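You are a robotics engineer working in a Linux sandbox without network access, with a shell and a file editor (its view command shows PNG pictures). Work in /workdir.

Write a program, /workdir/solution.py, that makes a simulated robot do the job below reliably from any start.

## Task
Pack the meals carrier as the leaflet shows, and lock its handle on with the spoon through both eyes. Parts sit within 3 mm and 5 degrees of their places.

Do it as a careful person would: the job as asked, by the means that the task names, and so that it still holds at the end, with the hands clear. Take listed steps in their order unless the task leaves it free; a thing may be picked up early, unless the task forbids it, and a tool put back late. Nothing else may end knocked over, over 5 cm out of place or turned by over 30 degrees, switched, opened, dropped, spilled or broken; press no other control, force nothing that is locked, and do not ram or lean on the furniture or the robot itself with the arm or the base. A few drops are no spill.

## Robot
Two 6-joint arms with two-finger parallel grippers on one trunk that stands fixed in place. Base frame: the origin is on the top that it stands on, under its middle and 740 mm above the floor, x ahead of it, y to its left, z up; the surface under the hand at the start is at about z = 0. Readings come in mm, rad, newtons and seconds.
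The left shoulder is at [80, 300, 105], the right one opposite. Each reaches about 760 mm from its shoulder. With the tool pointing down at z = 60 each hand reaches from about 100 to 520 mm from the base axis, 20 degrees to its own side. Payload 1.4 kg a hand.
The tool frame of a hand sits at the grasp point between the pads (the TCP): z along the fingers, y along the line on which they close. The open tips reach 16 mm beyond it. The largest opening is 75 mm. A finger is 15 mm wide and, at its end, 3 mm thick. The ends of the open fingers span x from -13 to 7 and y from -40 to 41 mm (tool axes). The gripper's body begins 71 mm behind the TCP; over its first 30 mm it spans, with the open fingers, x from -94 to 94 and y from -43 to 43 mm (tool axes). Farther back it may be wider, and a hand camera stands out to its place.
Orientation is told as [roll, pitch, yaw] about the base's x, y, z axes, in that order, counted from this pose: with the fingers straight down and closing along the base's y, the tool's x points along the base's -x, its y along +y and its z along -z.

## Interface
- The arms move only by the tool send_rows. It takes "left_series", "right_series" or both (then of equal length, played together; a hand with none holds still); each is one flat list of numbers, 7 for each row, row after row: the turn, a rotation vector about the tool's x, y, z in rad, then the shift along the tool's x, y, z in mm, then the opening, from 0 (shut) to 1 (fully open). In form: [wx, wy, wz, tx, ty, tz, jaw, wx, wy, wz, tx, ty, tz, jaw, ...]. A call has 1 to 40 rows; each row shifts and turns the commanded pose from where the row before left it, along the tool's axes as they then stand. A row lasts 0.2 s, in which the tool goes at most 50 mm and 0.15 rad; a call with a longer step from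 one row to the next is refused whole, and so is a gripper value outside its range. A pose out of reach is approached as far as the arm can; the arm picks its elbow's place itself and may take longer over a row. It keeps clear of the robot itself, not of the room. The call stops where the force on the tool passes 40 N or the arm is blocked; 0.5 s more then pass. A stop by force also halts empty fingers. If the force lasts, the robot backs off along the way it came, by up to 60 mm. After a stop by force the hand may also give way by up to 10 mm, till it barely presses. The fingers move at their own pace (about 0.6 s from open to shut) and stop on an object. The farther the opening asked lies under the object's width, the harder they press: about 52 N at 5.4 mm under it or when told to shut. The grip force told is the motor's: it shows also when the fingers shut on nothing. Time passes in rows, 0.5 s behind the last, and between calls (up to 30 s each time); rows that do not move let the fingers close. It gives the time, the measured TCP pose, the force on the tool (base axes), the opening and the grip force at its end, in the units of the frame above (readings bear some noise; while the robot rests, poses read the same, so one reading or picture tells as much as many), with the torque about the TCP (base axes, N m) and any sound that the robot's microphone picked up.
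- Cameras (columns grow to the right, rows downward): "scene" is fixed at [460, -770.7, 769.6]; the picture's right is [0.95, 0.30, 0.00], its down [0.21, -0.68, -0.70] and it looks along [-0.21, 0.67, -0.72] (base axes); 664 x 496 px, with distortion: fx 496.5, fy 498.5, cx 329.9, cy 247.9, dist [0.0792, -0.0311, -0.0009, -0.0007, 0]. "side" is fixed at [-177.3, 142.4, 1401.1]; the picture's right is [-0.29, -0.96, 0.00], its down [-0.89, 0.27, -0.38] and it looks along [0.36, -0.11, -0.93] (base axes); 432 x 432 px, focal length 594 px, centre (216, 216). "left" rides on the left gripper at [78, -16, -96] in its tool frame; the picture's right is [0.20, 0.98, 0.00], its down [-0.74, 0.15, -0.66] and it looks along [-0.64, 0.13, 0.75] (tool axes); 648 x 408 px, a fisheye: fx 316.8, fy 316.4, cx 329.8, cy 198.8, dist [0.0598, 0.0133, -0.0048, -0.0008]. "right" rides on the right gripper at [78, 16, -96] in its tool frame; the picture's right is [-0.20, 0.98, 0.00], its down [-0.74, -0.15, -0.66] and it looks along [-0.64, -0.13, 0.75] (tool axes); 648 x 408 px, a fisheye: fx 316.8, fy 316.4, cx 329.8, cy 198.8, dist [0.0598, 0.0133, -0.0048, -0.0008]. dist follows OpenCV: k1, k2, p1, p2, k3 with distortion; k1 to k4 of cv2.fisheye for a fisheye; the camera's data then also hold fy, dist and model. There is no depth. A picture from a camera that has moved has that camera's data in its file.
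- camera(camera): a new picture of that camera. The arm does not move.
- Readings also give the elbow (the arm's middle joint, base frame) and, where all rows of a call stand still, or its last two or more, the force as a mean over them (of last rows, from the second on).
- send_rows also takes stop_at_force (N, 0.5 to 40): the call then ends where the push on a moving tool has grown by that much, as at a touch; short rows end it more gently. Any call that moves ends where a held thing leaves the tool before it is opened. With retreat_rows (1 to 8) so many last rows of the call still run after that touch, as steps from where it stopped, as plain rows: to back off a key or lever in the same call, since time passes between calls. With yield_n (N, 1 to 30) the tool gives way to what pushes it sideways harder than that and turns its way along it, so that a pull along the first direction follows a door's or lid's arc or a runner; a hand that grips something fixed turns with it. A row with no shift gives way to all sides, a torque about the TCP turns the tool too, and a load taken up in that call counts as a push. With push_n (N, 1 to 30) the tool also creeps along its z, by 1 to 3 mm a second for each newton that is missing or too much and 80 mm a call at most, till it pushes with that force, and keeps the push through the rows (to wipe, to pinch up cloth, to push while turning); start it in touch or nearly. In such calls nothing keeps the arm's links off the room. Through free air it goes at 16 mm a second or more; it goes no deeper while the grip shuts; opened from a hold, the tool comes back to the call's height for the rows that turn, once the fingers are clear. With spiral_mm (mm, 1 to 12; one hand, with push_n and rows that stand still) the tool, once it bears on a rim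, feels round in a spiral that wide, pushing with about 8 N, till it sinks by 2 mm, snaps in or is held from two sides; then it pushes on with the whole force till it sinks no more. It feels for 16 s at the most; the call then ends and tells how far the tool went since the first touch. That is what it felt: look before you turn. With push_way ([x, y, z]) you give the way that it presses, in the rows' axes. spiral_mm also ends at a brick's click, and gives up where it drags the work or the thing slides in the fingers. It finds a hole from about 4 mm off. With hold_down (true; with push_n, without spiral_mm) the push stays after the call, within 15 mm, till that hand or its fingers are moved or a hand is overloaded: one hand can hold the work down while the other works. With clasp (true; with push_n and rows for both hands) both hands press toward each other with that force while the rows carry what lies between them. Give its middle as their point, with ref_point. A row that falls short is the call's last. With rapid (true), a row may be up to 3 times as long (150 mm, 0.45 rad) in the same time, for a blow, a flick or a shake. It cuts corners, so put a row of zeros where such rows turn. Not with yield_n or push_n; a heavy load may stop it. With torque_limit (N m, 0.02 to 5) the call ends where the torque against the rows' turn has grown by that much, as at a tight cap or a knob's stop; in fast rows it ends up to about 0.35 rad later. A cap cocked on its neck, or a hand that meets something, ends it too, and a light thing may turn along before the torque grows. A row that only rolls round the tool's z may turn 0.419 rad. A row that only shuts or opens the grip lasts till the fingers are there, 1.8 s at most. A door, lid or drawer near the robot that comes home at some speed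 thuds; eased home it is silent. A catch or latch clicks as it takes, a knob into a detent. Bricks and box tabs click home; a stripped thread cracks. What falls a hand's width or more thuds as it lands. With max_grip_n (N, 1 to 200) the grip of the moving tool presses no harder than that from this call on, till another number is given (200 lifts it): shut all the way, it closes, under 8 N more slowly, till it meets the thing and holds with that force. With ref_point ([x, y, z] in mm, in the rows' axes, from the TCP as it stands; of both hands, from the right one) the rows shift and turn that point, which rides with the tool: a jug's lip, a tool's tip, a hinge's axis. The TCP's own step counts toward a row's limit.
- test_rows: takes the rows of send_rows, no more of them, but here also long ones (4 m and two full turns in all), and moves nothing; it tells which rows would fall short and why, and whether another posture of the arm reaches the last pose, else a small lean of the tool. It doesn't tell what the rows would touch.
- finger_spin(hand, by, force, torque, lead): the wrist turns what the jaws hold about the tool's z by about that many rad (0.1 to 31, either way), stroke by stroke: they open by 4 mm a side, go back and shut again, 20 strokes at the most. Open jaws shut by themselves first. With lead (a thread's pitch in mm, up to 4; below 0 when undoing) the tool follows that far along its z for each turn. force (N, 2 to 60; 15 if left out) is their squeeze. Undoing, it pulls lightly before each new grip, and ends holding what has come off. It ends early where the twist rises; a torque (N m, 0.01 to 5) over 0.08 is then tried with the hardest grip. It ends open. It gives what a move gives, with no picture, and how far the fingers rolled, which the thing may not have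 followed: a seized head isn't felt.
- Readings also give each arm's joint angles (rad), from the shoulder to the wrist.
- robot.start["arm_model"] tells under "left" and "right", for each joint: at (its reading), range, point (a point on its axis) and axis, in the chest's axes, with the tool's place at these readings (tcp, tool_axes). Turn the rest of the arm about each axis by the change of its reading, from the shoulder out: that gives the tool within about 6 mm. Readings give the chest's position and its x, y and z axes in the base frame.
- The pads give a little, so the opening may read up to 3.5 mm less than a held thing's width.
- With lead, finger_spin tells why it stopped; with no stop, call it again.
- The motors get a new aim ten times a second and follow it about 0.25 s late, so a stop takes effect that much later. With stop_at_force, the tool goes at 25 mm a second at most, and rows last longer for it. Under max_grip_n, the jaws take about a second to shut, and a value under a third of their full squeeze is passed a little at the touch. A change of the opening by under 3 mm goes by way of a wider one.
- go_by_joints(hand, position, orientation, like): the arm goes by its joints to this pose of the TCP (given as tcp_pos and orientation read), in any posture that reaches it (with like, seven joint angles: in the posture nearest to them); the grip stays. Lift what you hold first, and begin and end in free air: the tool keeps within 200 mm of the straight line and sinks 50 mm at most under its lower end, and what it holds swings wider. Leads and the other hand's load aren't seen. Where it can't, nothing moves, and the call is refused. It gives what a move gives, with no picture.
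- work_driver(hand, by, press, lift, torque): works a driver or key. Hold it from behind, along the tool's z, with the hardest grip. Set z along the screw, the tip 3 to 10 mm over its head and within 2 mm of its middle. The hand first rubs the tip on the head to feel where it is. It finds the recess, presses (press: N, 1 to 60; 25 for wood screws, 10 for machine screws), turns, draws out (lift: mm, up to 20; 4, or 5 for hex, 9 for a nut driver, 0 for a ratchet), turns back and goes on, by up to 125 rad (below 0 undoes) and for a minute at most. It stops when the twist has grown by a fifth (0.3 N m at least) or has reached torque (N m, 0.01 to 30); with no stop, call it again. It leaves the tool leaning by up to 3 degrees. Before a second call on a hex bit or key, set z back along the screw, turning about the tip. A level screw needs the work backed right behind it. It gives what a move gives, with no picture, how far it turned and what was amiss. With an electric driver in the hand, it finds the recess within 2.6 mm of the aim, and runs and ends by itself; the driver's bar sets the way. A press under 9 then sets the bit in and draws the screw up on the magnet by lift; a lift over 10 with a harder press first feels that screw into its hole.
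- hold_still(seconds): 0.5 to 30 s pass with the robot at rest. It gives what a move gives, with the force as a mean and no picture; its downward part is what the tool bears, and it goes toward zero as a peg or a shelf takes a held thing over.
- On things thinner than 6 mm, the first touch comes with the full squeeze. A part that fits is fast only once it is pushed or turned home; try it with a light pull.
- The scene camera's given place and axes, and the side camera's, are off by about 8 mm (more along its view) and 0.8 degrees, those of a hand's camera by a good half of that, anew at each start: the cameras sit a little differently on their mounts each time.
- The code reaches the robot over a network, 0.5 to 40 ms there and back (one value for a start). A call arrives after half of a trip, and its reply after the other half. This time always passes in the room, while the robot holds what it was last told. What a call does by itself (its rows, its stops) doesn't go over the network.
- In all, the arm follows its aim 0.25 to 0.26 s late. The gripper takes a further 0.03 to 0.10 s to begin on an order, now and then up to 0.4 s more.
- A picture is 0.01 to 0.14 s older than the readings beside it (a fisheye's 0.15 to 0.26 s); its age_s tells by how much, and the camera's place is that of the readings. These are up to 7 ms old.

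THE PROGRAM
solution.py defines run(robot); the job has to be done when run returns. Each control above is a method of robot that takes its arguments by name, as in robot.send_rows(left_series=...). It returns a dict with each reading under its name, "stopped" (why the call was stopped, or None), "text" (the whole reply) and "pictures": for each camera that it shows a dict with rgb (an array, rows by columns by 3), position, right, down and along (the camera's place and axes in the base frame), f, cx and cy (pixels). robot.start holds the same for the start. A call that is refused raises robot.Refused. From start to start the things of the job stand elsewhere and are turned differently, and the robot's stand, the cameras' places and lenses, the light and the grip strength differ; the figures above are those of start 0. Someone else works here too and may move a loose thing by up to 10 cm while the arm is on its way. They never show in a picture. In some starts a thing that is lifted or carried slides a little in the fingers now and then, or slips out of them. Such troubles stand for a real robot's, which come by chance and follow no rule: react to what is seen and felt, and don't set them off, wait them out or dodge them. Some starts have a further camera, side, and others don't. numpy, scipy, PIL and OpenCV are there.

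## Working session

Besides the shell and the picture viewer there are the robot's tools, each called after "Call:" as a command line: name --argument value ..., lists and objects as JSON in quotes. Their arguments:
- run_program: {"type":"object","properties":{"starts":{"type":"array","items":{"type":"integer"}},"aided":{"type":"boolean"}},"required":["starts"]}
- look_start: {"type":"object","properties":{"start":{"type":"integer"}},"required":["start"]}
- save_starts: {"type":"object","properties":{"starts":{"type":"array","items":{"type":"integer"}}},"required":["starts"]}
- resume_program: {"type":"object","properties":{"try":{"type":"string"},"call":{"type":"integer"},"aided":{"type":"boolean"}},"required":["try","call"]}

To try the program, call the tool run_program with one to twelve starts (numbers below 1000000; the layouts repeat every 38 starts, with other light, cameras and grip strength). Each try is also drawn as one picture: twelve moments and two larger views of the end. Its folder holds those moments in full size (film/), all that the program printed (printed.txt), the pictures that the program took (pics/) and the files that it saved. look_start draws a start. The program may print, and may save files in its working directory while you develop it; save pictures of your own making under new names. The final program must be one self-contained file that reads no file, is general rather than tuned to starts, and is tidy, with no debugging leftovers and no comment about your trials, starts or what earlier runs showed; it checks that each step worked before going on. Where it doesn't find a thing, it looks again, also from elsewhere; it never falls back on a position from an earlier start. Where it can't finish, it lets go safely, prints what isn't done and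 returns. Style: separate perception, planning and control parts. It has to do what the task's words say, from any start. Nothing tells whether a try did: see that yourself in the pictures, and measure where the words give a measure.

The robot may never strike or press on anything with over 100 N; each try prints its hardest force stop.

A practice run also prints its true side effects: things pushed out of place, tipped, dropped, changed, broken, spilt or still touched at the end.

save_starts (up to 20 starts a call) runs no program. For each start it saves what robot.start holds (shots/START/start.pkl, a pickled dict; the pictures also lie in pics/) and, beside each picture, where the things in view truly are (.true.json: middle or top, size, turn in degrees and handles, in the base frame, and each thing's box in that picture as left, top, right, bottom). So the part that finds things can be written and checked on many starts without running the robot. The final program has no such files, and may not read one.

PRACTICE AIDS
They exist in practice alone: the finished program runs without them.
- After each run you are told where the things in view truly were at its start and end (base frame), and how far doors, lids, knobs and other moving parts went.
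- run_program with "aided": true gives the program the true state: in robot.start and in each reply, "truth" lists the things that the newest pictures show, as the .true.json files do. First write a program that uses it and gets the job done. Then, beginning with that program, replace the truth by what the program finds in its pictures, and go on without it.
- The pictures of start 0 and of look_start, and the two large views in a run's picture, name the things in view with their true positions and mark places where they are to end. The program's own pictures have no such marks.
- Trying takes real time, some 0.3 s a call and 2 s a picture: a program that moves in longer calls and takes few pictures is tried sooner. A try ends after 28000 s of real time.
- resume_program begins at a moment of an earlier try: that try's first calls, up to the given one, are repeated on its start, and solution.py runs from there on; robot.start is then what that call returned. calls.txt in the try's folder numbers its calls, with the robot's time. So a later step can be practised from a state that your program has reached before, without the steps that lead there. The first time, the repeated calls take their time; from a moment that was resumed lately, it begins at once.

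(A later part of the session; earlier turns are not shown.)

Call:
run_program --starts '[77,78,81,83,84,86,87,88,98,99,107,110]' --aided true

```text
start 77: the program ran to its end; ended at 913 s after 725 calls; force stops 0; side effects: none; picture: runs/020_start77/film.png
truly, at the start (base frame, mm): carrier frame middle [180.0, 26.0, 110.0], turned 91.0 degrees; boiled rice tin middle [215.0, 178.0, 24.0], turned 148.0 degrees; dal tin middle [283.0, -133.0, 24.0], turned 118.0 degrees; chicken curry tin middle [337.0, 398.0, 24.0], turned 114.0 degrees; empty tin middle [293.0, -356.0, 24.0], turned 169.0 degrees; pickle cup middle [352.0, 61.0, 14.0], turned 14.0 degrees; carrier lid middle [532.0, 424.0, 12.0], turned -85.0 degrees; carrier handle middle [396.0, 232.0, 30.0], turned -94.0 degrees; locking spoon middle [453.0, -152.0, 24.0], turned -99.0 degrees; spoon rest middle [454.0, -150.0, 12.0], turned -99.0 degrees; leaflet middle [631.0, 61.0, 133.0], turned -87.0 degrees; dough roll middle [170.0, -640.0, 37.0], turned -90.0 degrees; steel saucer middle [170.0, -640.0, 6.0], turned -90.0 degrees
truly, at the end (base frame, mm): carrier frame middle [369.0, 41.0, 110.0], turned 53.0 degrees; boiled rice tin middle [370.0, 42.0, 29.0], turned 91.0 degrees; dal tin middle [370.0, 41.0, 71.0], turned 141.0 degrees; chicken curry tin middle [370.0, 41.0, 113.0], turned 9.0 degrees; empty tin middle [370.0, 41.0, 155.0], turned -128.0 degrees; pickle cup middle [370.0, 39.0, 149.0], turned 175.0 degrees; carrier lid middle [370.0, 40.0, 185.0], turned -132.0 degrees; carrier handle middle [369.0, 40.0, 227.0], turned -126.0 degrees; locking spoon middle [358.0, 27.0, 201.0], turned -126.0 degrees; spoon rest middle [454.0, -150.0, 12.0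], turned -99.0 degrees
REPLY t=144.7 stopped in row 1 (left hand): the held thing left the tool; the commanded pose is now the measured one {'stopped in row 1 (left hand)': 'the held thing left the tool; the commanded pose is now the measured one'}
Setback: the left arm stopped: stopped in row 1 (left hand): the held thing left the tool; the commanded pose is now the measured one
The carrier is packed and locked.
END t=912 real 1957 cpu 239 pics 177 calls 725

start 78: the program ran to its end; ended at 2034 s after 1469 calls; force stops 0; side effects: none; picture: runs/020_start78/film.png
truly, at the start (base frame, mm): carrier frame middle [273.0, 127.0, 110.0], turned -177.0 degrees; boiled rice tin middle [289.0, 277.0, 24.0], turned -86.0 degrees; dal tin middle [132.0, -43.0, 24.0], turned -157.0 degrees; chicken curry tin middle [418.0, 299.0, 24.0], turned 6.0 degrees; empty tin middle [293.0, -207.0, 24.0], turned -86.0 degrees; pickle cup middle [301.0, -69.0, 14.0], turned -142.0 degrees; carrier lid middle [352.0, 544.0, 12.0], turned 22.0 degrees; carrier handle middle [441.0, 145.0, 30.0], turned -74.0 degrees; locking spoon middle [434.0, -180.0, 24.0], turned -96.0 degrees; spoon rest middle [435.0, -178.0, 12.0], turned -96.0 degrees; leaflet middle [650.0, 38.0, 133.0], turned -88.0 degrees
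truly, at the end (base frame, mm): carrier frame middle [182.0, 132.0, 110.0], turned -100.0 degrees; boiled rice tin middle [182.0, 133.0, 29.0], turned -6.0 degrees; dal tin middle [181.0, 133.0, 71.0], turned -136.0 degrees; chicken curry tin middle [181.0, 132.0, 113.0], turned -95.0 degrees; empty tin middle [181.0, 132.0, 155.0], turned -35.0 degrees; pickle cup middle [181.0, 134.0, 149.0], turned -102.0 degrees; carrier lid middle [182.0, 132.0, 185.0], turned -88.0 degrees; carrier handle middle [182.0, 132.0, 227.0], turned -99.0 degrees; locking spoon middle [179.0, 114.0, 201.0], turned -100.0 degrees; spoon rest middle [435.0, -179.0, 12.0], turned -96.0 degrees
Setback: the frame does not show where it should be
Setback: the frame has moved
The carrier is packed and locked.
END t=2034 real 3657 cpu 714 pics 352 calls 1469

start 81: the program ran to its end; ended at 1246 s after 744 calls; force stops 0; side effects: none; picture: runs/020_start81/film.png
truly, at the start (base frame, mm): carrier frame middle [282.0, -6.0, 110.0], turned 107.0 degrees; boiled rice tin middle [294.0, 200.0, 24.0], turned 59.0 degrees; dal tin middle [133.0, -82.0, 24.0], turned 180.0 degrees; chicken curry tin middle [341.0, 361.0, 24.0], turned 152.0 degrees; empty tin middle [207.0, -445.0, 24.0], turned 157.0 degrees; pickle cup middle [328.0, -189.0, 14.0], turned 90.0 degrees; carrier lid middle [544.0, 354.0, 12.0], turned 41.0 degrees; carrier handle middle [431.0, 129.0, 30.0], turned -94.0 degrees; locking spoon middle [381.0, -324.0, 24.0], turned -122.0 degrees; spoon rest middle [382.0, -323.0, 12.0], turned -122.0 degrees; leaflet middle [635.0, -11.0, 133.0], turned -96.0 degrees
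truly, at the end (base frame, mm): carrier frame middle [293.0, 61.0, 110.0], turned 63.0 degrees; boiled rice tin middle [294.0, 63.0, 29.0], turned 18.0 degrees; dal tin middle [293.0, 62.0, 71.0], turned 123.0 degrees; chicken curry tin middle [293.0, 62.0, 113.0], turned 66.0 degrees; empty tin middle [294.0, 61.0, 155.0], turned -82.0 degrees; pickle cup middle [293.0, 63.0, 149.0], turned 143.0 degrees; carrier lid middle [293.0, 62.0, 185.0], turned 3.0 degrees; carrier handle middle [293.0, 60.0, 227.0], turned -117.0 degrees; locking spoon middle [284.0, 46.0, 201.0], turned -117.0 degrees; spoon rest middle [382.0, -323.0, 12.0], turned -122.0 degrees
Setback: not found: spoon
Setback: not found: spoon
Setback: the spoon does not sit right
The carrier is packed and locked.
END t=1246 real 2683 cpu 478 pics 207 calls 744

start 83: the program ran to its end; ended at 795 s after 616 calls; force stops 0; side effects: none; picture: runs/020_start83/film.png
truly, at the start (base frame, mm): carrier frame middle [172.0, -141.0, 110.0], turned 85.0 degrees; boiled rice tin middle [161.0, 18.0, 24.0], turned -161.0 degrees; dal tin middle [307.0, -302.0, 24.0], turned 16.0 degrees; chicken curry tin middle [176.0, 197.0, 24.0], turned -22.0 degrees; empty tin middle [251.0, -529.0, 24.0], turned 93.0 degrees; pickle cup middle [505.0, -379.0, 14.0], turned 63.0 degrees; carrier lid middle [366.0, 224.0, 12.0], turned 111.0 degrees; carrier handle middle [428.0, -43.0, 30.0], turned 153.0 degrees; locking spoon middle [423.0, -408.0, 24.0], turned -101.0 degrees; spoon rest middle [423.0, -406.0, 12.0], turned -101.0 degrees; leaflet middle [652.0, -89.0, 133.0], turned -92.0 degrees
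truly, at the end (base frame, mm): carrier frame middle [301.0, 81.0, 110.0], turned 63.0 degrees; boiled rice tin middle [302.0, 82.0, 29.0], turned -127.0 degrees; dal tin middle [302.0, 82.0, 71.0], turned 88.0 degrees; chicken curry tin middle [302.0, 82.0, 113.0], turned -90.0 degrees; empty tin middle [302.0, 82.0, 155.0], turned -175.0 degrees; pickle cup middle [301.0, 82.0, 149.0], turned 126.0 degrees; carrier lid middle [302.0, 81.0, 185.0], turned 94.0 degrees; carrier handle middle [303.0, 81.0, 227.0], turned -117.0 degrees; locking spoon middle [292.0, 64.0, 201.0], turned -116.0 degrees; spoon rest middle [423.0, -406.0, 12.0], turned -101.0 degrees
The carrier is packed and locked.
END t=795 real 1923 cpu 266 pics 149 calls 616

start 84: the program ran to its end; ended at 938 s after 779 calls; force stops 0; side effects: none; picture: runs/020_start84/film.png
truly, at the start (base frame, mm): carrier frame middle [233.0, -101.0, 110.0], turned 34.0 degrees; boiled rice tin middle [304.0, 51.0, 24.0], turned 178.0 degrees; dal tin middle [245.0, -307.0, 24.0], turned -167.0 degrees; chicken curry tin middle [162.0, 96.0, 24.0], turned 155.0 degrees; empty tin middle [274.0, -493.0, 24.0], turned 16.0 degrees; pickle cup middle [403.0, -72.0, 14.0], turned -41.0 degrees; carrier lid middle [420.0, 239.0, 12.0], turned -30.0 degrees; carrier handle middle [428.0, 69.0, 30.0], turned -95.0 degrees; locking spoon middle [404.0, -346.0, 24.0], turned -102.0 degrees; spoon rest middle [404.0, -344.0, 12.0], turned -102.0 degrees; leaflet middle [603.0, -195.0, 133.0], turned -86.0 degrees
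truly, at the end (base frame, mm): carrier frame middle [279.0, 210.0, 110.0], turned 58.0 degrees; boiled rice tin middle [279.0, 210.0, 29.0], turned -93.0 degrees; dal tin middle [279.0, 211.0, 71.0], turned -118.0 degrees; chicken curry tin middle [278.0, 211.0, 113.0], turned 175.0 degrees; empty tin middle [278.0, 212.0, 155.0], turned 157.0 degrees; pickle cup middle [279.0, 210.0, 149.0], turned -32.0 degrees; carrier lid middle [280.0, 212.0, 185.0], turned -2.0 degrees; carrier handle middle [280.0, 210.0, 227.0], turned -122.0 degrees; locking spoon middle [271.0, 195.0, 201.0], turned -122.0 degrees; spoon rest middle [404.0, -344.0, 12.0], turned -102.0 degrees; leaflet middle [603.0, -195.0, 133.0], turned -86.0 degrees
Setback: the spoon does not sit right
Setback: the spoon does not sit right
The carrier is packed and locked.
END t=938 real 2045 cpu 253 pics 195 calls 779

start 86: the program ran to its end; ended at 776 s after 579 calls; force stops 0; side effects: carrier spoon is still touched; picture: runs/020_start86/film.png
truly, at the start (base frame, mm): carrier frame middle [384.0, -160.0, 110.0], turned 22.0 degrees; boiled rice tin middle [163.0, 65.0, 24.0], turned 61.0 degrees; dal tin middle [214.0, -354.0, 24.0], turned 124.0 degrees; chicken curry tin middle [193.0, 271.0, 24.0], turned 136.0 degrees; empty tin middle [357.0, -551.0, 24.0], turned -6.0 degrees; pickle cup middle [250.0, -91.0, 14.0], turned 34.0 degrees; carrier lid middle [433.0, 187.0, 12.0], turned 37.0 degrees; carrier handle middle [443.0, 12.0, 30.0], turned -91.0 degrees; locking spoon middle [348.0, -355.0, 24.0], turned -87.0 degrees; spoon rest middle [348.0, -353.0, 12.0], turned -87.0 degrees; leaflet middle [608.0, -124.0, 133.0], turned -90.0 degrees
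truly, at the end (base frame, mm): carrier frame middle [298.0, 69.0, 110.0], turned 66.0 degrees; boiled rice tin middle [298.0, 69.0, 29.0], turned 7.0 degrees; dal tin middle [297.0, 69.0, 71.0], turned -120.0 degrees; chicken curry tin middle [297.0, 69.0, 113.0], turned -18.0 degrees; empty tin middle [298.0, 69.0, 155.0], turned 80.0 degrees; pickle cup middle [298.0, 69.0, 149.0], turned 50.0 degrees; carrier lid middle [299.0, 69.0, 185.0], turned 33.0 degrees; carrier handle middle [297.0, 71.0, 227.0], turned -114.0 degrees; locking spoon middle [225.0, -101.0, 202.0], turned -117.0 degrees; spoon rest middle [348.0, -353.0, 12.0], turned -87.0 degrees; leaflet middle [608.0, -124.0, 133.0], turned -90.0 degrees
Setback: the right arm can't reach that far
Setback: there is no way for the spoon as it is held
Setback: there is no way for the spoon as it is held
Setback: no free path for the right arm
Setback: no free path for the right arm
Setback: no free path for the right arm
Setback: no free path for the right arm
Setback: no free path for the right arm
Setback: no free path for the right arm
Setback: no free path for the right arm
Not packed: spoon
END t=776 real 1894 cpu 273 pics 136 calls 579

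start 87: the program ran to its end; ended at 846 s after 663 calls; force stops 0; side effects: none; picture: runs/020_start87/film.png
truly, at the start (base frame, mm): carrier frame middle [184.0, -12.0, 110.0], turned -139.0 degrees; boiled rice tin middle [160.0, 158.0, 24.0], turned -24.0 degrees; dal tin middle [354.0, -59.0, 24.0], turned -173.0 degrees; chicken curry tin middle [280.0, 339.0, 24.0], turned 107.0 degrees; empty tin middle [329.0, -329.0, 24.0], turned 107.0 degrees; pickle cup middle [304.0, 151.0, 14.0], turned -19.0 degrees; carrier lid middle [429.0, 385.0, 12.0], turned 15.0 degrees; carrier handle middle [450.0, 135.0, 30.0], turned -103.0 degrees; locking spoon middle [492.0, -263.0, 24.0], turned -85.0 degrees; spoon rest middle [492.0, -261.0, 12.0], turned -85.0 degrees; leaflet middle [652.0, 31.0, 133.0], turned -86.0 degrees
truly, at the end (base frame, mm): carrier frame middle [314.0, 99.0, 110.0], turned -102.0 degrees; boiled rice tin middle [314.0, 100.0, 29.0], turned -66.0 degrees; dal tin middle [314.0, 100.0, 71.0], turned -166.0 degrees; chicken curry tin middle [314.0, 99.0, 113.0], turned 16.0 degrees; empty tin middle [314.0, 99.0, 155.0], turned 153.0 degrees; pickle cup middle [314.0, 99.0, 149.0], turned -21.0 degrees; carrier lid middle [314.0, 98.0, 185.0], turned -7.0 degrees; carrier handle middle [312.0, 98.0, 227.0], turned -102.0 degrees; locking spoon middle [310.0, 81.0, 201.0], turned -102.0 degrees; spoon rest middle [492.0, -261.0, 12.0], turned -85.0 degrees
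The carrier is packed and locked.
END t=846 real 1947 cpu 248 pics 158 calls 663

start 88: the program ran to its end; ended at 1041 s after 819 calls; force stops 0; side effects: carrier spoon is still touched; picture: runs/020_start88/film.png
truly, at the start (base frame, mm): carrier frame middle [271.0, -154.0, 110.0], turned 160.0 degrees; boiled rice tin middle [133.0, 44.0, 24.0], turned 95.0 degrees; dal tin middle [198.0, -382.0, 24.0], turned -167.0 degrees; chicken curry tin middle [167.0, 187.0, 24.0], turned -18.0 degrees; empty tin middle [287.0, -558.0, 24.0], turned -174.0 degrees; pickle cup middle [310.0, -304.0, 14.0], turned 64.0 degrees; carrier lid middle [463.0, 223.0, 12.0], turned 86.0 degrees; carrier handle middle [351.0, 70.0, 30.0], turned 42.0 degrees; locking spoon middle [409.0, -387.0, 24.0], turned -81.0 degrees; spoon rest middle [409.0, -385.0, 12.0], turned -81.0 degrees; leaflet middle [617.0, -194.0, 133.0], turned -95.0 degrees
truly, at the end (base frame, mm): carrier frame middle [385.0, -44.0, 110.0], turned -169.0 degrees; boiled rice tin middle [386.0, -45.0, 29.0], turned -83.0 degrees; dal tin middle [386.0, -45.0, 71.0], turned -88.0 degrees; chicken curry tin middle [386.0, -45.0, 113.0], turned -91.0 degrees; empty tin middle [385.0, -45.0, 155.0], turned -135.0 degrees; pickle cup middle [386.0, -44.0, 149.0], turned 94.0 degrees; carrier lid middle [384.0, -46.0, 185.0], turned 16.0 degrees; carrier handle middle [387.0, -45.0, 227.0], turned 11.0 degrees; locking spoon middle [243.0, -152.0, 202.0], turned -156.0 degrees; spoon rest middle [409.0, -385.0, 12.0], turned -81.0 degrees
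REPLY t=387.1 stopped in row 2 (right hand): the held thing left the tool; the commanded pose is now the measured one {'stopped in row 2 (right hand)': 'the held thing left the tool; the commanded pose is now the measured one'}
Setback: the right arm stopped: stopped in row 2 (right hand): the held thing left the tool; the commanded pose is now the measured one
Setback: the curry tin does not show where it should be
Setback: the curry tin does not show where it should be
Setback: the curry tin does not show where it should be
Setback: the right arm can't reach that far
Setback: there is no way for the spoon as it is held
Setback: there is no way for the spoon as it is held
Setback: the spoon has moved
Setback: the right arm can't reach that far
Setback: there is no way for the spoon as it is held
Setback: there is no way for the spoon as it is held
Setback: no free path for the right arm
Setback: no free path for the right arm
Setback: no free path for the right arm
Not packed: spoon
END t=1041 real 2483 cpu 357 pics 191 calls 819

start 98: the program ran to its end; ended at 2056 s after 1167 calls; force stops 0; side effects: none; picture: runs/020_start98/film.png
truly, at the start (base frame, mm): carrier frame middle [281.0, 83.0, 110.0], turned -43.0 degrees; boiled rice tin middle [256.0, 244.0, 24.0], turned -75.0 degrees; dal tin middle [155.0, -108.0, 24.0], turned 69.0 degrees; chicken curry tin middle [240.0, 403.0, 24.0], turned -159.0 degrees; empty tin middle [211.0, -334.0, 24.0], turned 137.0 degrees; pickle cup middle [303.0, -202.0, 14.0], turned 40.0 degrees; carrier lid middle [460.0, 428.0, 12.0], turned 1.0 degrees; carrier handle middle [433.0, 264.0, 30.0], turned -69.0 degrees; locking spoon middle [441.0, -211.0, 24.0], turned -63.0 degrees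; spoon rest middle [440.0, -209.0, 12.0], turned -63.0 degrees; leaflet middle [628.0, 6.0, 133.0], turned -92.0 degrees; dough roll middle [170.0, -640.0, 37.0], turned -90.0 degrees; steel saucer middle [170.0, -640.0, 6.0], turned -90.0 degrees
truly, at the end (base frame, mm): carrier frame middle [362.0, 99.0, 110.0], turned 84.0 degrees; boiled rice tin middle [363.0, 99.0, 29.0], turned -123.0 degrees; dal tin middle [363.0, 99.0, 71.0], turned 103.0 degrees; chicken curry tin middle [364.0, 99.0, 113.0], turned 85.0 degrees; empty tin middle [363.0, 98.0, 155.0], turned -130.0 degrees; pickle cup middle [363.0, 100.0, 149.0], turned 104.0 degrees; carrier lid middle [363.0, 99.0, 185.0], turned -25.0 degrees; carrier handle middle [362.0, 101.0, 227.0], turned -96.0 degrees; locking spoon middle [475.0, -197.0, 16.0], turned -88.0 degrees; spoon rest middle [440.0, -209.0, 12.0], turned -63.0 degrees
Setback: the frame does not show where it should be
Setback: the frame does not show where it should be
Setback: the frame does not show where it should be
Setback: something is in the way of the left hand
Setback: the right hand does not come into line
Setback: the right hand does not come into line
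Setback: there is no way for the spoon as it is held
Setback: the spoon does not show where it should be
Setback: the spoon does not show where it should be
Setback: the spoon does not show where it should be
Setback: the spoon does not show where it should be
Setback: the spoon does not show where it should be
Setback: not found: spoon
Setback: not found: spoon
Not packed: spoon
END t=2056 real 3586 cpu 754 pics 326 calls 1167

start 99: the program ran to its end; ended at 1446 s after 1222 calls; force stops 0; side effects: none; picture: runs/020_start99/film.png
truly, at the start (base frame, mm): carrier frame middle [150.0, -6.0, 110.0], turned 21.0 degrees; boiled rice tin middle [241.0, 154.0, 24.0], turned -87.0 degrees; dal tin middle [177.0, -197.0, 24.0], turned 74.0 degrees; chicken curry tin middle [254.0, 284.0, 24.0], turned -175.0 degrees; empty tin middle [222.0, -358.0, 24.0], turned -43.0 degrees; pickle cup middle [326.0, 44.0, 14.0], turned -41.0 degrees; carrier lid middle [395.0, 440.0, 12.0], turned -140.0 degrees; carrier handle middle [427.0, -73.0, 30.0], turned -14.0 degrees; locking spoon middle [415.0, -247.0, 24.0], turned -64.0 degrees; spoon rest middle [414.0, -245.0, 12.0], turned -64.0 degrees; leaflet middle [624.0, -98.0, 133.0], turned -91.0 degrees
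truly, at the end (base frame, mm): carrier frame middle [343.0, 78.0, 110.0], turned 36.0 degrees; boiled rice tin middle [345.0, 79.0, 29.0], turned -151.0 degrees; dal tin middle [344.0, 78.0, 71.0], turned 123.0 degrees; chicken curry tin middle [344.0, 78.0, 113.0], turned 62.0 degrees; empty tin middle [344.0, 77.0, 155.0], turned 22.0 degrees; pickle cup middle [345.0, 77.0, 149.0], turned -75.0 degrees; carrier lid middle [344.0, 77.0, 185.0], turned 145.0 degrees; carrier handle middle [345.0, 78.0, 227.0], turned 36.0 degrees; locking spoon middle [328.0, 67.0, 201.0], turned -144.0 degrees; spoon rest middle [414.0, -245.0, 12.0], turned -64.0 degrees; leaflet middle [624.0, -98.0, 133.0], turned -91.0 degrees
Setback: the dal tin does not show where it should be
Setback: the right hand does not come into line
Setback: something is in the way of the right hand
Setback: something is in the way of the right hand
Setback: the right hand does not come into line
Setback: the right arm can't reach that far
Setback: there is no way for the spoon as it is held
Setback: there is no way for the spoon as it is held
Setback: the spoon does not sit right
The carrier is packed and locked.
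END t=1446 real 2963 cpu 404 pics 271 calls 1222

start 107: the program ran to its end; ended at 1675 s after 429 calls; force stops 0; side effects: none; picture: runs/020_start107/film.png
truly, at the start (base frame, mm): carrier frame middle [183.0, 339.0, 111.0], turned 161.0 degrees; boiled rice tin middle [148.0, 479.0, 24.0], turned -106.0 degrees; dal tin middle [124.0, 132.0, 24.0], turned 146.0 degrees; chicken curry tin middle [310.0, 638.0, 24.0], turned 169.0 degrees; empty tin middle [171.0, -60.0, 24.0], turned 14.0 degrees; pickle cup middle [345.0, 255.0, 14.0], turned 38.0 degrees; carrier lid middle [517.0, 579.0, 12.0], turned -93.0 degrees; carrier handle middle [386.0, 386.0, 30.0], turned -120.0 degrees; locking spoon middle [455.0, 85.0, 24.0], turned -66.0 degrees; dough roll middle [170.0, -440.0, 37.0], turned -90.0 degrees; steel saucer middle [170.0, -440.0, 6.0], turned -90.0 degrees; spoon rest middle [454.0, 87.0, 12.0], turned -66.0 degrees
truly, at the end (base frame, mm): carrier frame middle [189.0, 344.0, 113.0], turned 167.0 degrees; boiled rice tin middle [148.0, 479.0, 24.0], turned -106.0 degrees; dal tin middle [124.0, 132.0, 24.0], turned 146.0 degrees; chicken curry tin middle [310.0, 638.0, 24.0], turned 169.0 degrees; empty tin middle [171.0, -60.0, 24.0], turned 14.0 degrees; pickle cup middle [345.0, 255.0, 14.0], turned 38.0 degrees; carrier lid middle [517.0, 579.0, 12.0], turned -93.0 degrees; carrier handle middle [386.0, 386.0, 30.0], turned -120.0 degrees; locking spoon middle [455.0, 85.0, 24.0], turned -66.0 degrees; dough roll middle [170.0, -440.0, 37.0], turned -90.0 degrees; steel saucer middle [170.0, -440.0, 6.0], turned -90.0 degrees; spoon rest middle [454.0, 87.0, 12.0], turned -66.0 degrees; leaflet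 middle [657.0, 281.0, 133.0], turned -95.0 degrees
Setback: not found: frame, rice tin
Setback: not found: frame, rice tin
Setback: not found: frame, rice tin
Setback: not found: frame, rice tin
Setback: not found: frame, rice tin
Setback: not found: frame, rice tin
Setback: not found: frame, rice tin
Setback: not found: frame, rice tin
Setback: not found: frame, rice tin
Setback: not found: frame, rice tin
Not packed: rice tin, dal tin, curry tin, empty tin, cup, lid, handle, spoon
END t=1675 real 3022 cpu 795 pics 200 calls 429

start 110: the program ran to its end; ended at 803 s after 662 calls; force stops 0; side effects: none; picture: runs/020_start110/film.png
truly, at the start (base frame, mm): carrier frame middle [185.0, 80.0, 110.0], turned -108.0 degrees; boiled rice tin middle [228.0, 246.0, 24.0], turned -99.0 degrees; dal tin middle [328.0, -79.0, 24.0], turned 88.0 degrees; chicken curry tin middle [290.0, 428.0, 24.0], turned 137.0 degrees; empty tin middle [151.0, -112.0, 24.0], turned 9.0 degrees; pickle cup middle [331.0, 40.0, 14.0], turned -150.0 degrees; carrier lid middle [585.0, 441.0, 12.0], turned 101.0 degrees; carrier handle middle [419.0, 218.0, 30.0], turned -74.0 degrees; locking spoon middle [380.0, -251.0, 24.0], turned -66.0 degrees; spoon rest middle [380.0, -249.0, 12.0], turned -66.0 degrees; leaflet middle [632.0, 127.0, 133.0], turned -97.0 degrees
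truly, at the end (base frame, mm): carrier frame middle [185.0, 80.0, 110.0], turned -108.0 degrees; boiled rice tin middle [185.0, 81.0, 29.0], turned -68.0 degrees; dal tin middle [185.0, 81.0, 71.0], turned 101.0 degrees; chicken curry tin middle [185.0, 81.0, 113.0], turned 1.0 degrees; empty tin middle [185.0, 81.0, 155.0], turned -9.0 degrees; pickle cup middle [185.0, 81.0, 149.0], turned -138.0 degrees; carrier lid middle [185.0, 80.0, 185.0], turned -17.0 degrees; carrier handle middle [185.0, 79.0, 227.0], turned -108.0 degrees; locking spoon middle [393.0, -245.0, 24.0], turned -59.0 degrees; spoon rest middle [380.0, -249.0, 12.0], turned -66.0 degrees; leaflet middle [632.0, 127.0, 133.0], turned -97.0 degrees
Setback: the fingers did not close on the spoon
Setback: the fingers did not close on the spoon
Setback: the fingers did not close on the spoon
Setback: the fingers did not close on the spoon
Setback: the fingers did not close on the spoon
Setback: the fingers did not close on the spoon
Setback: the spoon has moved
Setback: the fingers did not close on the spoon
Setback: the fingers did not close on the spoon
Setback: the fingers did not close on the spoon
Not packed: spoon
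END t=803 real 1649 cpu 182 pics 139 calls 662
```

```bash
cd /workdir && wc -l src/* && cat src/10_geometry.py src/50_planner.py
```

```text
   192 src/10_geometry.py
   246 src/20_models.py
   195 src/30_pictures.py
   202 src/40_belief.py
    94 src/42_sight.py
   202 src/44_finder.py
   252 src/50_planner.py
   211 src/52_grasps.py
   134 src/54_layout.py
   153 src/60_control.py
   360 src/70_job.py
  2241 total
import contextlib
import copy
import functools
import itertools
from collections import namedtuple

import cv2
import numpy as np
from scipy.spatial import ConvexHull
from scipy.spatial.distance import cdist
from scipy.spatial.transform import Rotation

# =============================================================================
# Geometry and kinematics (mm, rad; poses are 4 x 4, twists are shift then turn)
# =============================================================================

HANDS = ("left", "right")
SIDE = {"left": 1, "right": -1}
OTHER = {"left": "right", "right": "left"}
UP = np.array([0.0, 0.0, 1.0])
FINGERS_DOWN = np.diag([-1.0, 1.0, -1.0])
JOINT_LOW = np.array([-2.583, -1.536, 0.035, -1.536, 0.035, -2.059])
JOINT_HIGH = np.array([3.019, 2.059, 3.054, 1.536, 3.107, 2.059])
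FULL_GAP = 75.0


def rot(vector):
    return cv2.Rodrigues(np.asarray(vector, float))[0]


def rotvec(R):
    return cv2.Rodrigues(np.ascontiguousarray(R, float))[0].ravel()


def rot_x(a):
    c, s = np.cos(a), np.sin(a)
    return np.array([[1, 0, 0], [0, c, -s], [0, s, c]])


def rot_y(a):
    c, s = np.cos(a), np.sin(a)
    return np.array([[c, 0, s], [0, 1, 0], [-s, 0, c]])


def rot_z(a):
    c, s = np.cos(a), np.sin(a)
    return np.array([[c, -s, 0], [s, c, 0], [0, 0, 1]])


def pose(R=None, p=(0, 0, 0)):
    T = np.eye(4)
    if R is not None:
        T[:3, :3] = R
    T[:3, 3] = p
    return T


def shift(x=0.0, y=0.0, z=0.0):
    return pose(p=(x, y, z))


def inverse(T):
    return pose(T[:3, :3].T, -T[:3, :3].T @ T[:3, 3])


def apply(T, points):
    return np.asarray(points, float) @ T[:3, :3].T + T[:3, 3]


def unit(v):
    return v / np.maximum(np.linalg.norm(v, axis=-1, keepdims=True), 1e-12)


def wrap(angle, period=2 * np.pi):
    return (angle + period / 2) % period - period / 2


def yaw_of(T):
    return np.arctan2(T[1, 0], T[0, 0])


def tilt_of(T):
    return np.arccos(np.clip(T[2, 2], -1, 1))


def upright(T, height):
    return pose(rot_z(yaw_of(T)), (*T[:2, 3], height))


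def skew(v):
    return np.array([[0, -v[2], v[1]], [v[2], 0, -v[0]], [-v[1], v[0], 0]])


def screw_matrix(turn):
    angle, K = max(np.linalg.norm(turn), 1e-4), skew(turn)
    return np.eye(3) + (1 - np.cos(angle)) / angle**2 * K + (angle - np.sin(angle)) / angle**3 * K @ K


def exp_twist(twist):
    return pose(rot(twist[3:]), screw_matrix(twist[3:]) @ twist[:3])


def log_pose(T):
    turn = rotvec(T[:3, :3])
    return np.r_[np.linalg.solve(screw_matrix(turn), T[:3, 3]), turn]


def adjoint(T):
    A = np.zeros((6, 6))
    A[:3, :3] = A[3:, 3:] = T[:3, :3]
    A[:3, 3:] = skew(T[:3, 3]) @ T[:3, :3]
    return A


def gap_between(A, B):
    """Distance and angle between two poses."""
    cosine = (np.sum(A[:3, :3] * B[:3, :3]) - 1) / 2
    return np.linalg.norm(A[:3, 3] - B[:3, 3]), np.arccos(np.clip(cosine, -1, 1))


def blend(A, B, t):
    R = A[:3, :3] @ rot(t * rotvec(A[:3, :3].T @ B[:3, :3]))
    return pose(R, A[:3, 3] + t * (B[:3, 3] - A[:3, 3]))


def straight(A, B, step, turn=0.1):
    """Poses along the straight way from A (left out) to B."""
    distance, angle = gap_between(A, B)
    count = max(1, int(np.ceil(max(distance / step, angle / turn))))
    return [blend(A, B, k / count) for k in range(1, count + 1)]


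def arm_base(hand):
    return np.array([60.0, 300.0 * SIDE[hand], 105.0])


def link_poses(hand, q):
    """Poses of the six links and of the tool."""
    s = SIDE[hand]
    steps = (
        pose(rot_z(-s * q[0]), arm_base(hand)),
        pose(rot_y(q[1]), (20, 0, 0)),
        pose(rot_y(q[2]), (0, 0, 264)),
        pose(rot_y(q[3]), (-60, 0, 245)),
        pose(rot_x(-s * (q[4] - np.pi / 2)), (0, 0, 74)),
        pose(rot_z(-s * q[5])),
        shift(44, 0, 166.3),
    )
    return list(itertools.accumulate(steps, np.matmul))


def tool_pose(hand, q):
    return link_poses(hand, q)[-1]


def joint_twists(hand, q):
    """Base-frame twist of the tool for a unit turn of each joint (6 x 6)."""
    s, links = SIDE[hand], link_poses(hand, q)
    columns = zip(links, (2, 1, 1, 1, 0, 2), (-s, 1, 1, 1, -s, -s))
    axes = np.array([T[:3, k] * sign for T, k, sign in columns])
    origins = np.array([T[:3, 3] for T in links[:6]])
    return np.hstack([np.cross(origins, axes), axes]).T


def solve_joints(hand, T):
    """Elbow-up joint angles of a tool pose, limits unchecked; None beyond the arm's length."""
    s = SIDE[hand]
    wrist = apply(T, (-44, 0, -166.3)) - arm_base(hand)
    swing = np.arctan2(wrist[1], wrist[0])
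    R = rot_z(-swing) @ T[:3, :3]
    lean = -np.arcsin(np.clip(R[1, 2], -1, 1))
    pitch = np.arctan2(R[0, 2], R[2, 2]) % (2 * np.pi)
    roll = yaw_of(rot_x(-lean) @ rot_y(-pitch) @ R)
    out = np.hypot(wrist[0], wrist[1]) - 20 - 74 * np.sin(pitch)
    up = wrist[2] - 74 * np.cos(pitch)
    upper, fore = 264.0, np.hypot(60, 245)
    cosine = (out**2 + up**2 - upper**2 - fore**2) / (2 * upper * fore)
    if abs(cosine) > 0.99:
        return None
    bend = np.arccos(cosine)
    shoulder = np.arctan2(out, up) - np.arctan2(fore * np.sin(bend), upper + fore * cosine)
    elbow = bend + np.arctan2(60, 245)
    return np.array([-s * swing, shoulder, elbow, pitch - shoulder - elbow, np.pi / 2 - s * lean, -s * roll])


def joint_margin(q):
    """How far a posture is from a joint's limit, from the stretched elbow and from having the wrist over the shoulder."""
    if q is None:
        return -1.0
    upper, fore, hand = np.cumsum(q[1:4])
    wrist_out = 20 + 264 * np.sin(upper) + 245 * np.sin(fore) - 60 * np.cos(fore) + 74 * np.sin(hand)
    return min((q - JOINT_LOW).min(), (JOINT_HIGH - q).min(), (q[2] - 0.45) / 2, (wrist_out - 40) / 300)
# =============================================================================
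# Planning: free space and paths
# =============================================================================

HOME = np.array([0, -0.3, 1.3, 1.3, np.pi / 2, 0])
TRAVEL_MARGIN = 18.0
OUT_OF_RANGE = 40.0
LEAST_JOINT_MARGIN = 0.02


class Setback(Exception):
    """A step did not work out."""


def ball_gaps(these, those):
    """For each of these balls, the gap to the nearest of those."""
    return (cdist(these[:, :3], those[:, :3]) - those[:, 3]).min(1) - these[:, 3]


class Space:
    """The room that one arm, with what it holds, has to move in."""

    def __init__(self, belief, hand):
        self.belief, self.hand, self.load = belief, hand, belief.held_by(hand)
        things = [(name, SHAPES[name], belief.pose(name)) for name in belief.things if name != self.load]
        things.append(("mast", MAST, pose()))
        self.obstacles = [(name, shape, inverse(T)) for name, shape, T in things]
        self.footprints = np.array([(*T[:2, 3], shape.radius) for _, shape, T in things])
        self.others = np.vstack(self.balls(belief.joints[OTHER[hand]], OTHER[hand]))
        self.floor = (STRAP_TOP if "frame" in belief.missing else 50) + belief.room.slop  # of free travel

    def balls(self, q, hand):
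        links = self.belief.links(hand, q)
        return finger_balls(links[-1], self.belief.gap[hand]), palm_balls(hand, links[-1]), link_balls(links)

    def keep_off(self, postures):
        """Also stay clear of the other arm in these postures, and of its load."""
        other, load = OTHER[self.hand], self.belief.held_by(OTHER[self.hand])
        for q in postures:
            self.others = np.vstack([self.others, *self.balls(q, other), self._load_balls(q, other, load)])

    def _load_balls(self, q, hand, load):
        if load is None:
            return np.zeros((0, 4))
        points = SHAPES[load].points[::2]
        balls = np.c_[points, np.full(len(points), 3.0)]
        return moved_balls(self.belief.links(hand, q)[-1] @ self.belief.local[load], np.vstack([balls, (0, 0, 3, 3)]))

    def gaps(self, q, touching=None):
        """The gap to each bound and obstacle. At close work the load is left out and the fingers may touch what is named."""
        fingers, palm, links = self.balls(q, self.hand)
        hand = np.vstack([fingers, palm, self._load_balls(q, self.hand, self.load if touching is None else None)])
        balls, room = np.vstack([hand, links[4:]]), self.belief.room
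        x, y, _, radius = balls.T
        bounds = [(hand[:, 2] - hand[:, 3]).min() - (self.floor if touching is None else -12),
                  (y - radius).min() - room.right, room.left - (y + radius).max(), room.far - (x + radius).max()]
        gaps = np.full(len(self.obstacles) + 2, OUT_OF_RANGE)
        gaps[-2:] = ball_gaps(balls, self.others).min() - 15, ball_gaps(hand, links[:12]).min() - 5
        near = cdist(self.footprints[:, :2], balls[:, :2]) - radius < self.footprints[:, 2:] + OUT_OF_RANGE
        for k in np.flatnonzero(near.any(1)):
            name, shape, to_shape = self.obstacles[k]
            near[k, :len(fingers)] &= name not in (touching or ())
            gaps[k] = (shape.distance(apply(to_shape, balls[near[k], :3])) - radius[near[k]]).min(initial=OUT_OF_RANGE)
        return np.concatenate([bounds, gaps - room.slop])

    def roomy(self, q):
        return joint_margin(q) > 0.08 and self.gaps(q).min() > TRAVEL_MARGIN

    def levelled(self, q):
        """The nearest posture in which the load is upright."""
        if self.load is None:
            return q
        hold = self.belief.local[self.load]
        T = self.belief.links(self.hand, q)[-1] @ hold
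        level = rot(unit(np.cross(T[:3, 2], UP)) * tilt_of(T)) @ T[:3, :3]
        return self.belief.joints_for(self.hand, pose(level, T[:3, 3]) @ inverse(hold))

    def way_up(self):
        """Postures that take the gripper's body straight up to the height of free travel, the wrist kept as it is."""
        postures = [self.belief.joints[self.hand]]
        while self.gaps(postures[-1])[0] < TRAVEL_MARGIN and postures[-1][2] > 0.6 and len(postures) < 40:
            body = apply(tool_pose(self.hand, postures[-1]), (-20, 0, -90))
            rates = (adjoint(pose(p=-body)) @ joint_twists(self.hand, postures[-1]))[:3, :3]
            postures.append(postures[-1] + np.r_[np.linalg.solve(rates, 8 * UP), 0, 0, 0])
        return postures

    def _stretch(self, a, b, free):
        """The free part of the direct way between two postures, and whether that is all of it."""
        postures = []
        for t in np.linspace(0, 1, int(np.max(np.abs(b - a) / (0.04, 0.04, 0.05, 0.08, 0.08, 0.1))) + 2)[1:]:
            q = self.levelled(a + t * (b - a))
            if not free(q):
                return postures, False
            postures.append(q)
        return postures, True

    def _grow(self, tree, target, free):
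        """Grow a tree, a list of branches, toward a posture: the branch that comes nearest, and whether it gets there."""
        branch = min(tree, key=lambda branch: np.abs(branch[-1] - target) @ (3, 3, 3, 1, 1, 1))
        postures, whole = self._stretch(branch[-1], target, free)
        if whole or len(postures) > 2:
            branch = branch + [target if whole else postures[2 * len(postures) // 3 - 1]]
            tree.append(branch)
        return branch, whole

    def path(self, goal):
        """Closely spaced postures from the present one to the goal, by two random trees if need be."""
        start = self.belief.joints[self.hand]
        ends = [(q, self.gaps(q)) for q in (start, goal)]
        least = min(0.03, joint_margin(start) - 0.005)

        def free(q):
            # Near the ends an obstacle may be as close as it is there.
            margins = np.min([gaps - 1.5 + 40 * np.abs(q - end).max() for end, gaps in ends], 0) if q is not None else 0
            return joint_margin(q) > least and (self.gaps(q) > np.minimum(margins, TRAVEL_MARGIN)).all()

        trees = ([[start]], [[goal]])
        for count in range(2500):
            way = -1 if count % 2 else 1
            if count % 4 < 2:
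                via = self._via(start, goal, min(1.0, 0.15 + count / 80)) if count else goal
            else:
                end = trees[::way][0][RNG.integers(len(trees[::way][0]))][-1]
                via = self._via(end, end, 0.6)
            if not count or free(via):
                branch, _ = self._grow(trees[::way][0], via, free)
                other, met = self._grow(trees[::way][1], branch[-1], free)
                if met:
                    return self._shortened((branch[:-1] + other[::-1])[::way], free)
        raise Setback(f"no free path for the {self.hand} arm")

    def _via(self, start, goal, spread):
        """A random posture between two others, mostly higher than they are."""
        q = start + RNG.uniform(0.5 - spread / 2, 0.5 + spread / 2) * (goal - start)
        q = q + spread * RNG.normal(size=6) * (0.35, 0.3, 0.3, 0.2, 0.2, 0.7)
        if self.load is None:
            q[1:5] += RNG.uniform(0, spread) * (HOME - q)[1:5]
            return q
        q = self.belief.joints_for(self.hand, shift(z=RNG.uniform(0, 150 * spread)) @ self.belief.links(self.hand, q)[-1])
        return None if q is None else self.levelled(q)

    def _shortened(self, corners, free):
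        postures, k = [], 0
        while k < len(corners) - 1:
            for far in range(len(corners) - 1, k, -1):
                stretch, whole = self._stretch(corners[k], corners[far], free if far > k + 1 else lambda q: q is not None)
                if whole:
                    break
            else:
                raise Setback(f"no free path for the {self.hand} arm")
            postures, k = postures + stretch, far
        return postures[:-1] + [corners[-1]]

    def way_cost(self, tools, touching, worst=np.inf):
        """How awkward it is to go straight through these tool poses; infinite if it can't be done."""
        between = (T for a, b in zip(tools, tools[1:]) for T in straight(a, b, 26)[:-1])
        cramp = tight = 0.0
        for batch in (tools, between):
            postures = []
            for tool in batch:
                q = self.belief.joints_for(self.hand, tool)
                margin = joint_margin(q)
                if margin < LEAST_JOINT_MARGIN:
                    return np.inf
                cramp = max(cramp, np.interp(margin, (0, 0.06, 0.2), (7, 1.4, 0)) + 0.2 * q[5] ** 2 + 4 * max(0, q[1] - 0.6))
                postures.append(q)
            for q in postures[::-1]:
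                gap = self.gaps(q, touching).min() if cramp + tight < worst else 0
                if gap < 0.5:
                    return np.inf
                tight = max(tight, np.interp(gap, (0, 4, 12, 22), (7, 2.7, 0.8, 0)))
        end = self.belief.joints_for(self.hand, tools[-1])
        return cramp + tight + sum(np.exp(-np.sum((q - end) ** 2) / 0.05) for hand, q in self.belief.tried if hand == self.hand)

    def best_way(self, ways, grip, touching, least=np.inf):
        """Of several ways for a part, each a list of its poses, the least awkward one and its cost."""
        best = None
        for extra, way in ways:
            cost = extra + self.way_cost([T @ grip for T in way], touching, least - extra)
            if cost < least:
                best, least = way, cost
        return best, least


def coverage(belief, hand, picture, places):
    """How well a hand's camera would show a thing at each place of a grid."""
    eye = belief.pose(hand + " camera")[:3, 3]
    whole = np.clip(2.5 * cv2.blur(table_in_view(belief, hand, picture, places), (5, 5)) - 1.5, 0, 1) ** 2
    distance = np.linalg.norm(places - eye, axis=-1)
    return whole * np.minimum(2, eye[2] / distance * (510 / distance) ** 3)


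def lookout(space, picture, places, covered):
    """A free posture from which a hand's camera adds most to the cover of the places within reach."""
    reach = np.min([np.linalg.norm(places - arm_base(hand), axis=-1) for hand in HANDS], 0)
    weights = np.interp(reach, (450, 650), (1, 0.05))
    best, least = HOME, np.inf
    for count in range(1100):
        q, spread = (HOME, 1.0) if count < 800 else (best, 0.2)
        q = q + spread * RNG.uniform(-1, 1, 6) * (1.2, 0.7, 0.7, 0.3, 1.1, 2.0)
        if abs(q[4] - np.pi / 2) < 1.15 and space.roomy(q):
            cover = coverage(space.belief.imagine(**{space.hand: q}), space.hand, picture, places)
            lack = np.sum(weights / (0.4 + covered + cover))
            if lack < least:
                best, least = q, lack
    return best


def viewpoints(space, point, distance, elevation, count):
    """Random free postures from which a hand's camera has a point in the clear part of its picture."""
    belief, hand, found = space.belief, space.hand, []
    for _ in range(12000):
        back = rot_z(RNG.uniform(0, 2 * np.pi)) @ rot_y(-RNG.uniform(*elevation))
        axes = back @ rot_y(-np.pi / 2) @ rot_z(RNG.uniform(0, 2 * np.pi))
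        camera = pose(axes @ rot_y(RNG.uniform(-0.6, 0.6)) @ rot_x(-RNG.uniform(0.1, 0.35)),
                      point + back[:, 0] * RNG.uniform(*distance))
        q = belief.joints_for(hand, camera @ inverse(belief.local[hand + " camera"]))
        if space.roomy(q) and abs(q[4] - np.pi / 2) < 1.1:
            found.append(q)
        if len(found) == count:
            break
    return found


def sharpness(belief, hand, picture, names, point):
    """The information that a hand camera's picture would give on how things lie to each other at a point."""
    covariance = 0.2**2 * np.eye(3)
    for name in names:
        T = belief.pose(name)
        seen_pose = inverse(belief.pose(hand + " camera")) @ T
        points, tangents = visible_edges(belief, hand, picture, name, seen_pose)
        information = np.diag(np.array([4, 4, 4, 0.02, 0.02, 0.02]) ** -2.0)
        if len(points) > LEAST_POINTS + 4:
            across = Outline(picture, seen_pose, points, tangents).across
            information += across.T @ across * 12 / (len(points) + 60)
        lever = T[:3, :3] @ adjoint(pose(p=-apply(inverse(T), point)))[:3]
        covariance += lever @ np.linalg.solve(information, lever.T)
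    return np.linalg.inv(covariance)


def watching_postures(space, picture, names, point):
    """A few free postures, the best first, for a second view of how things lie to each other at a point."""
    belief, hand = space.belief, space.hand
    first_view = sharpness(belief, OTHER[hand], picture, names, point)

    def blur(q):
        information = 0.3 * first_view + sharpness(belief.imagine(**{hand: q}), hand, picture, names, point)
        return np.trace(np.linalg.inv(information)) * (1 + 0.15 * np.abs(q - belief.joints[hand]).max())

    # From above, the spoon melts into the handle's plate; from the side it stands free.
    level = viewpoints(space, point, (130, 300), (-0.02, 0.12), 60) if belief.held_by(OTHER[hand]) == "spoon" else []
    return sorted(level, key=blur)[:3] + sorted(viewpoints(space, point, (140, 300), (0.3, 1.25), 90 - len(level)), key=blur)[:4]
```

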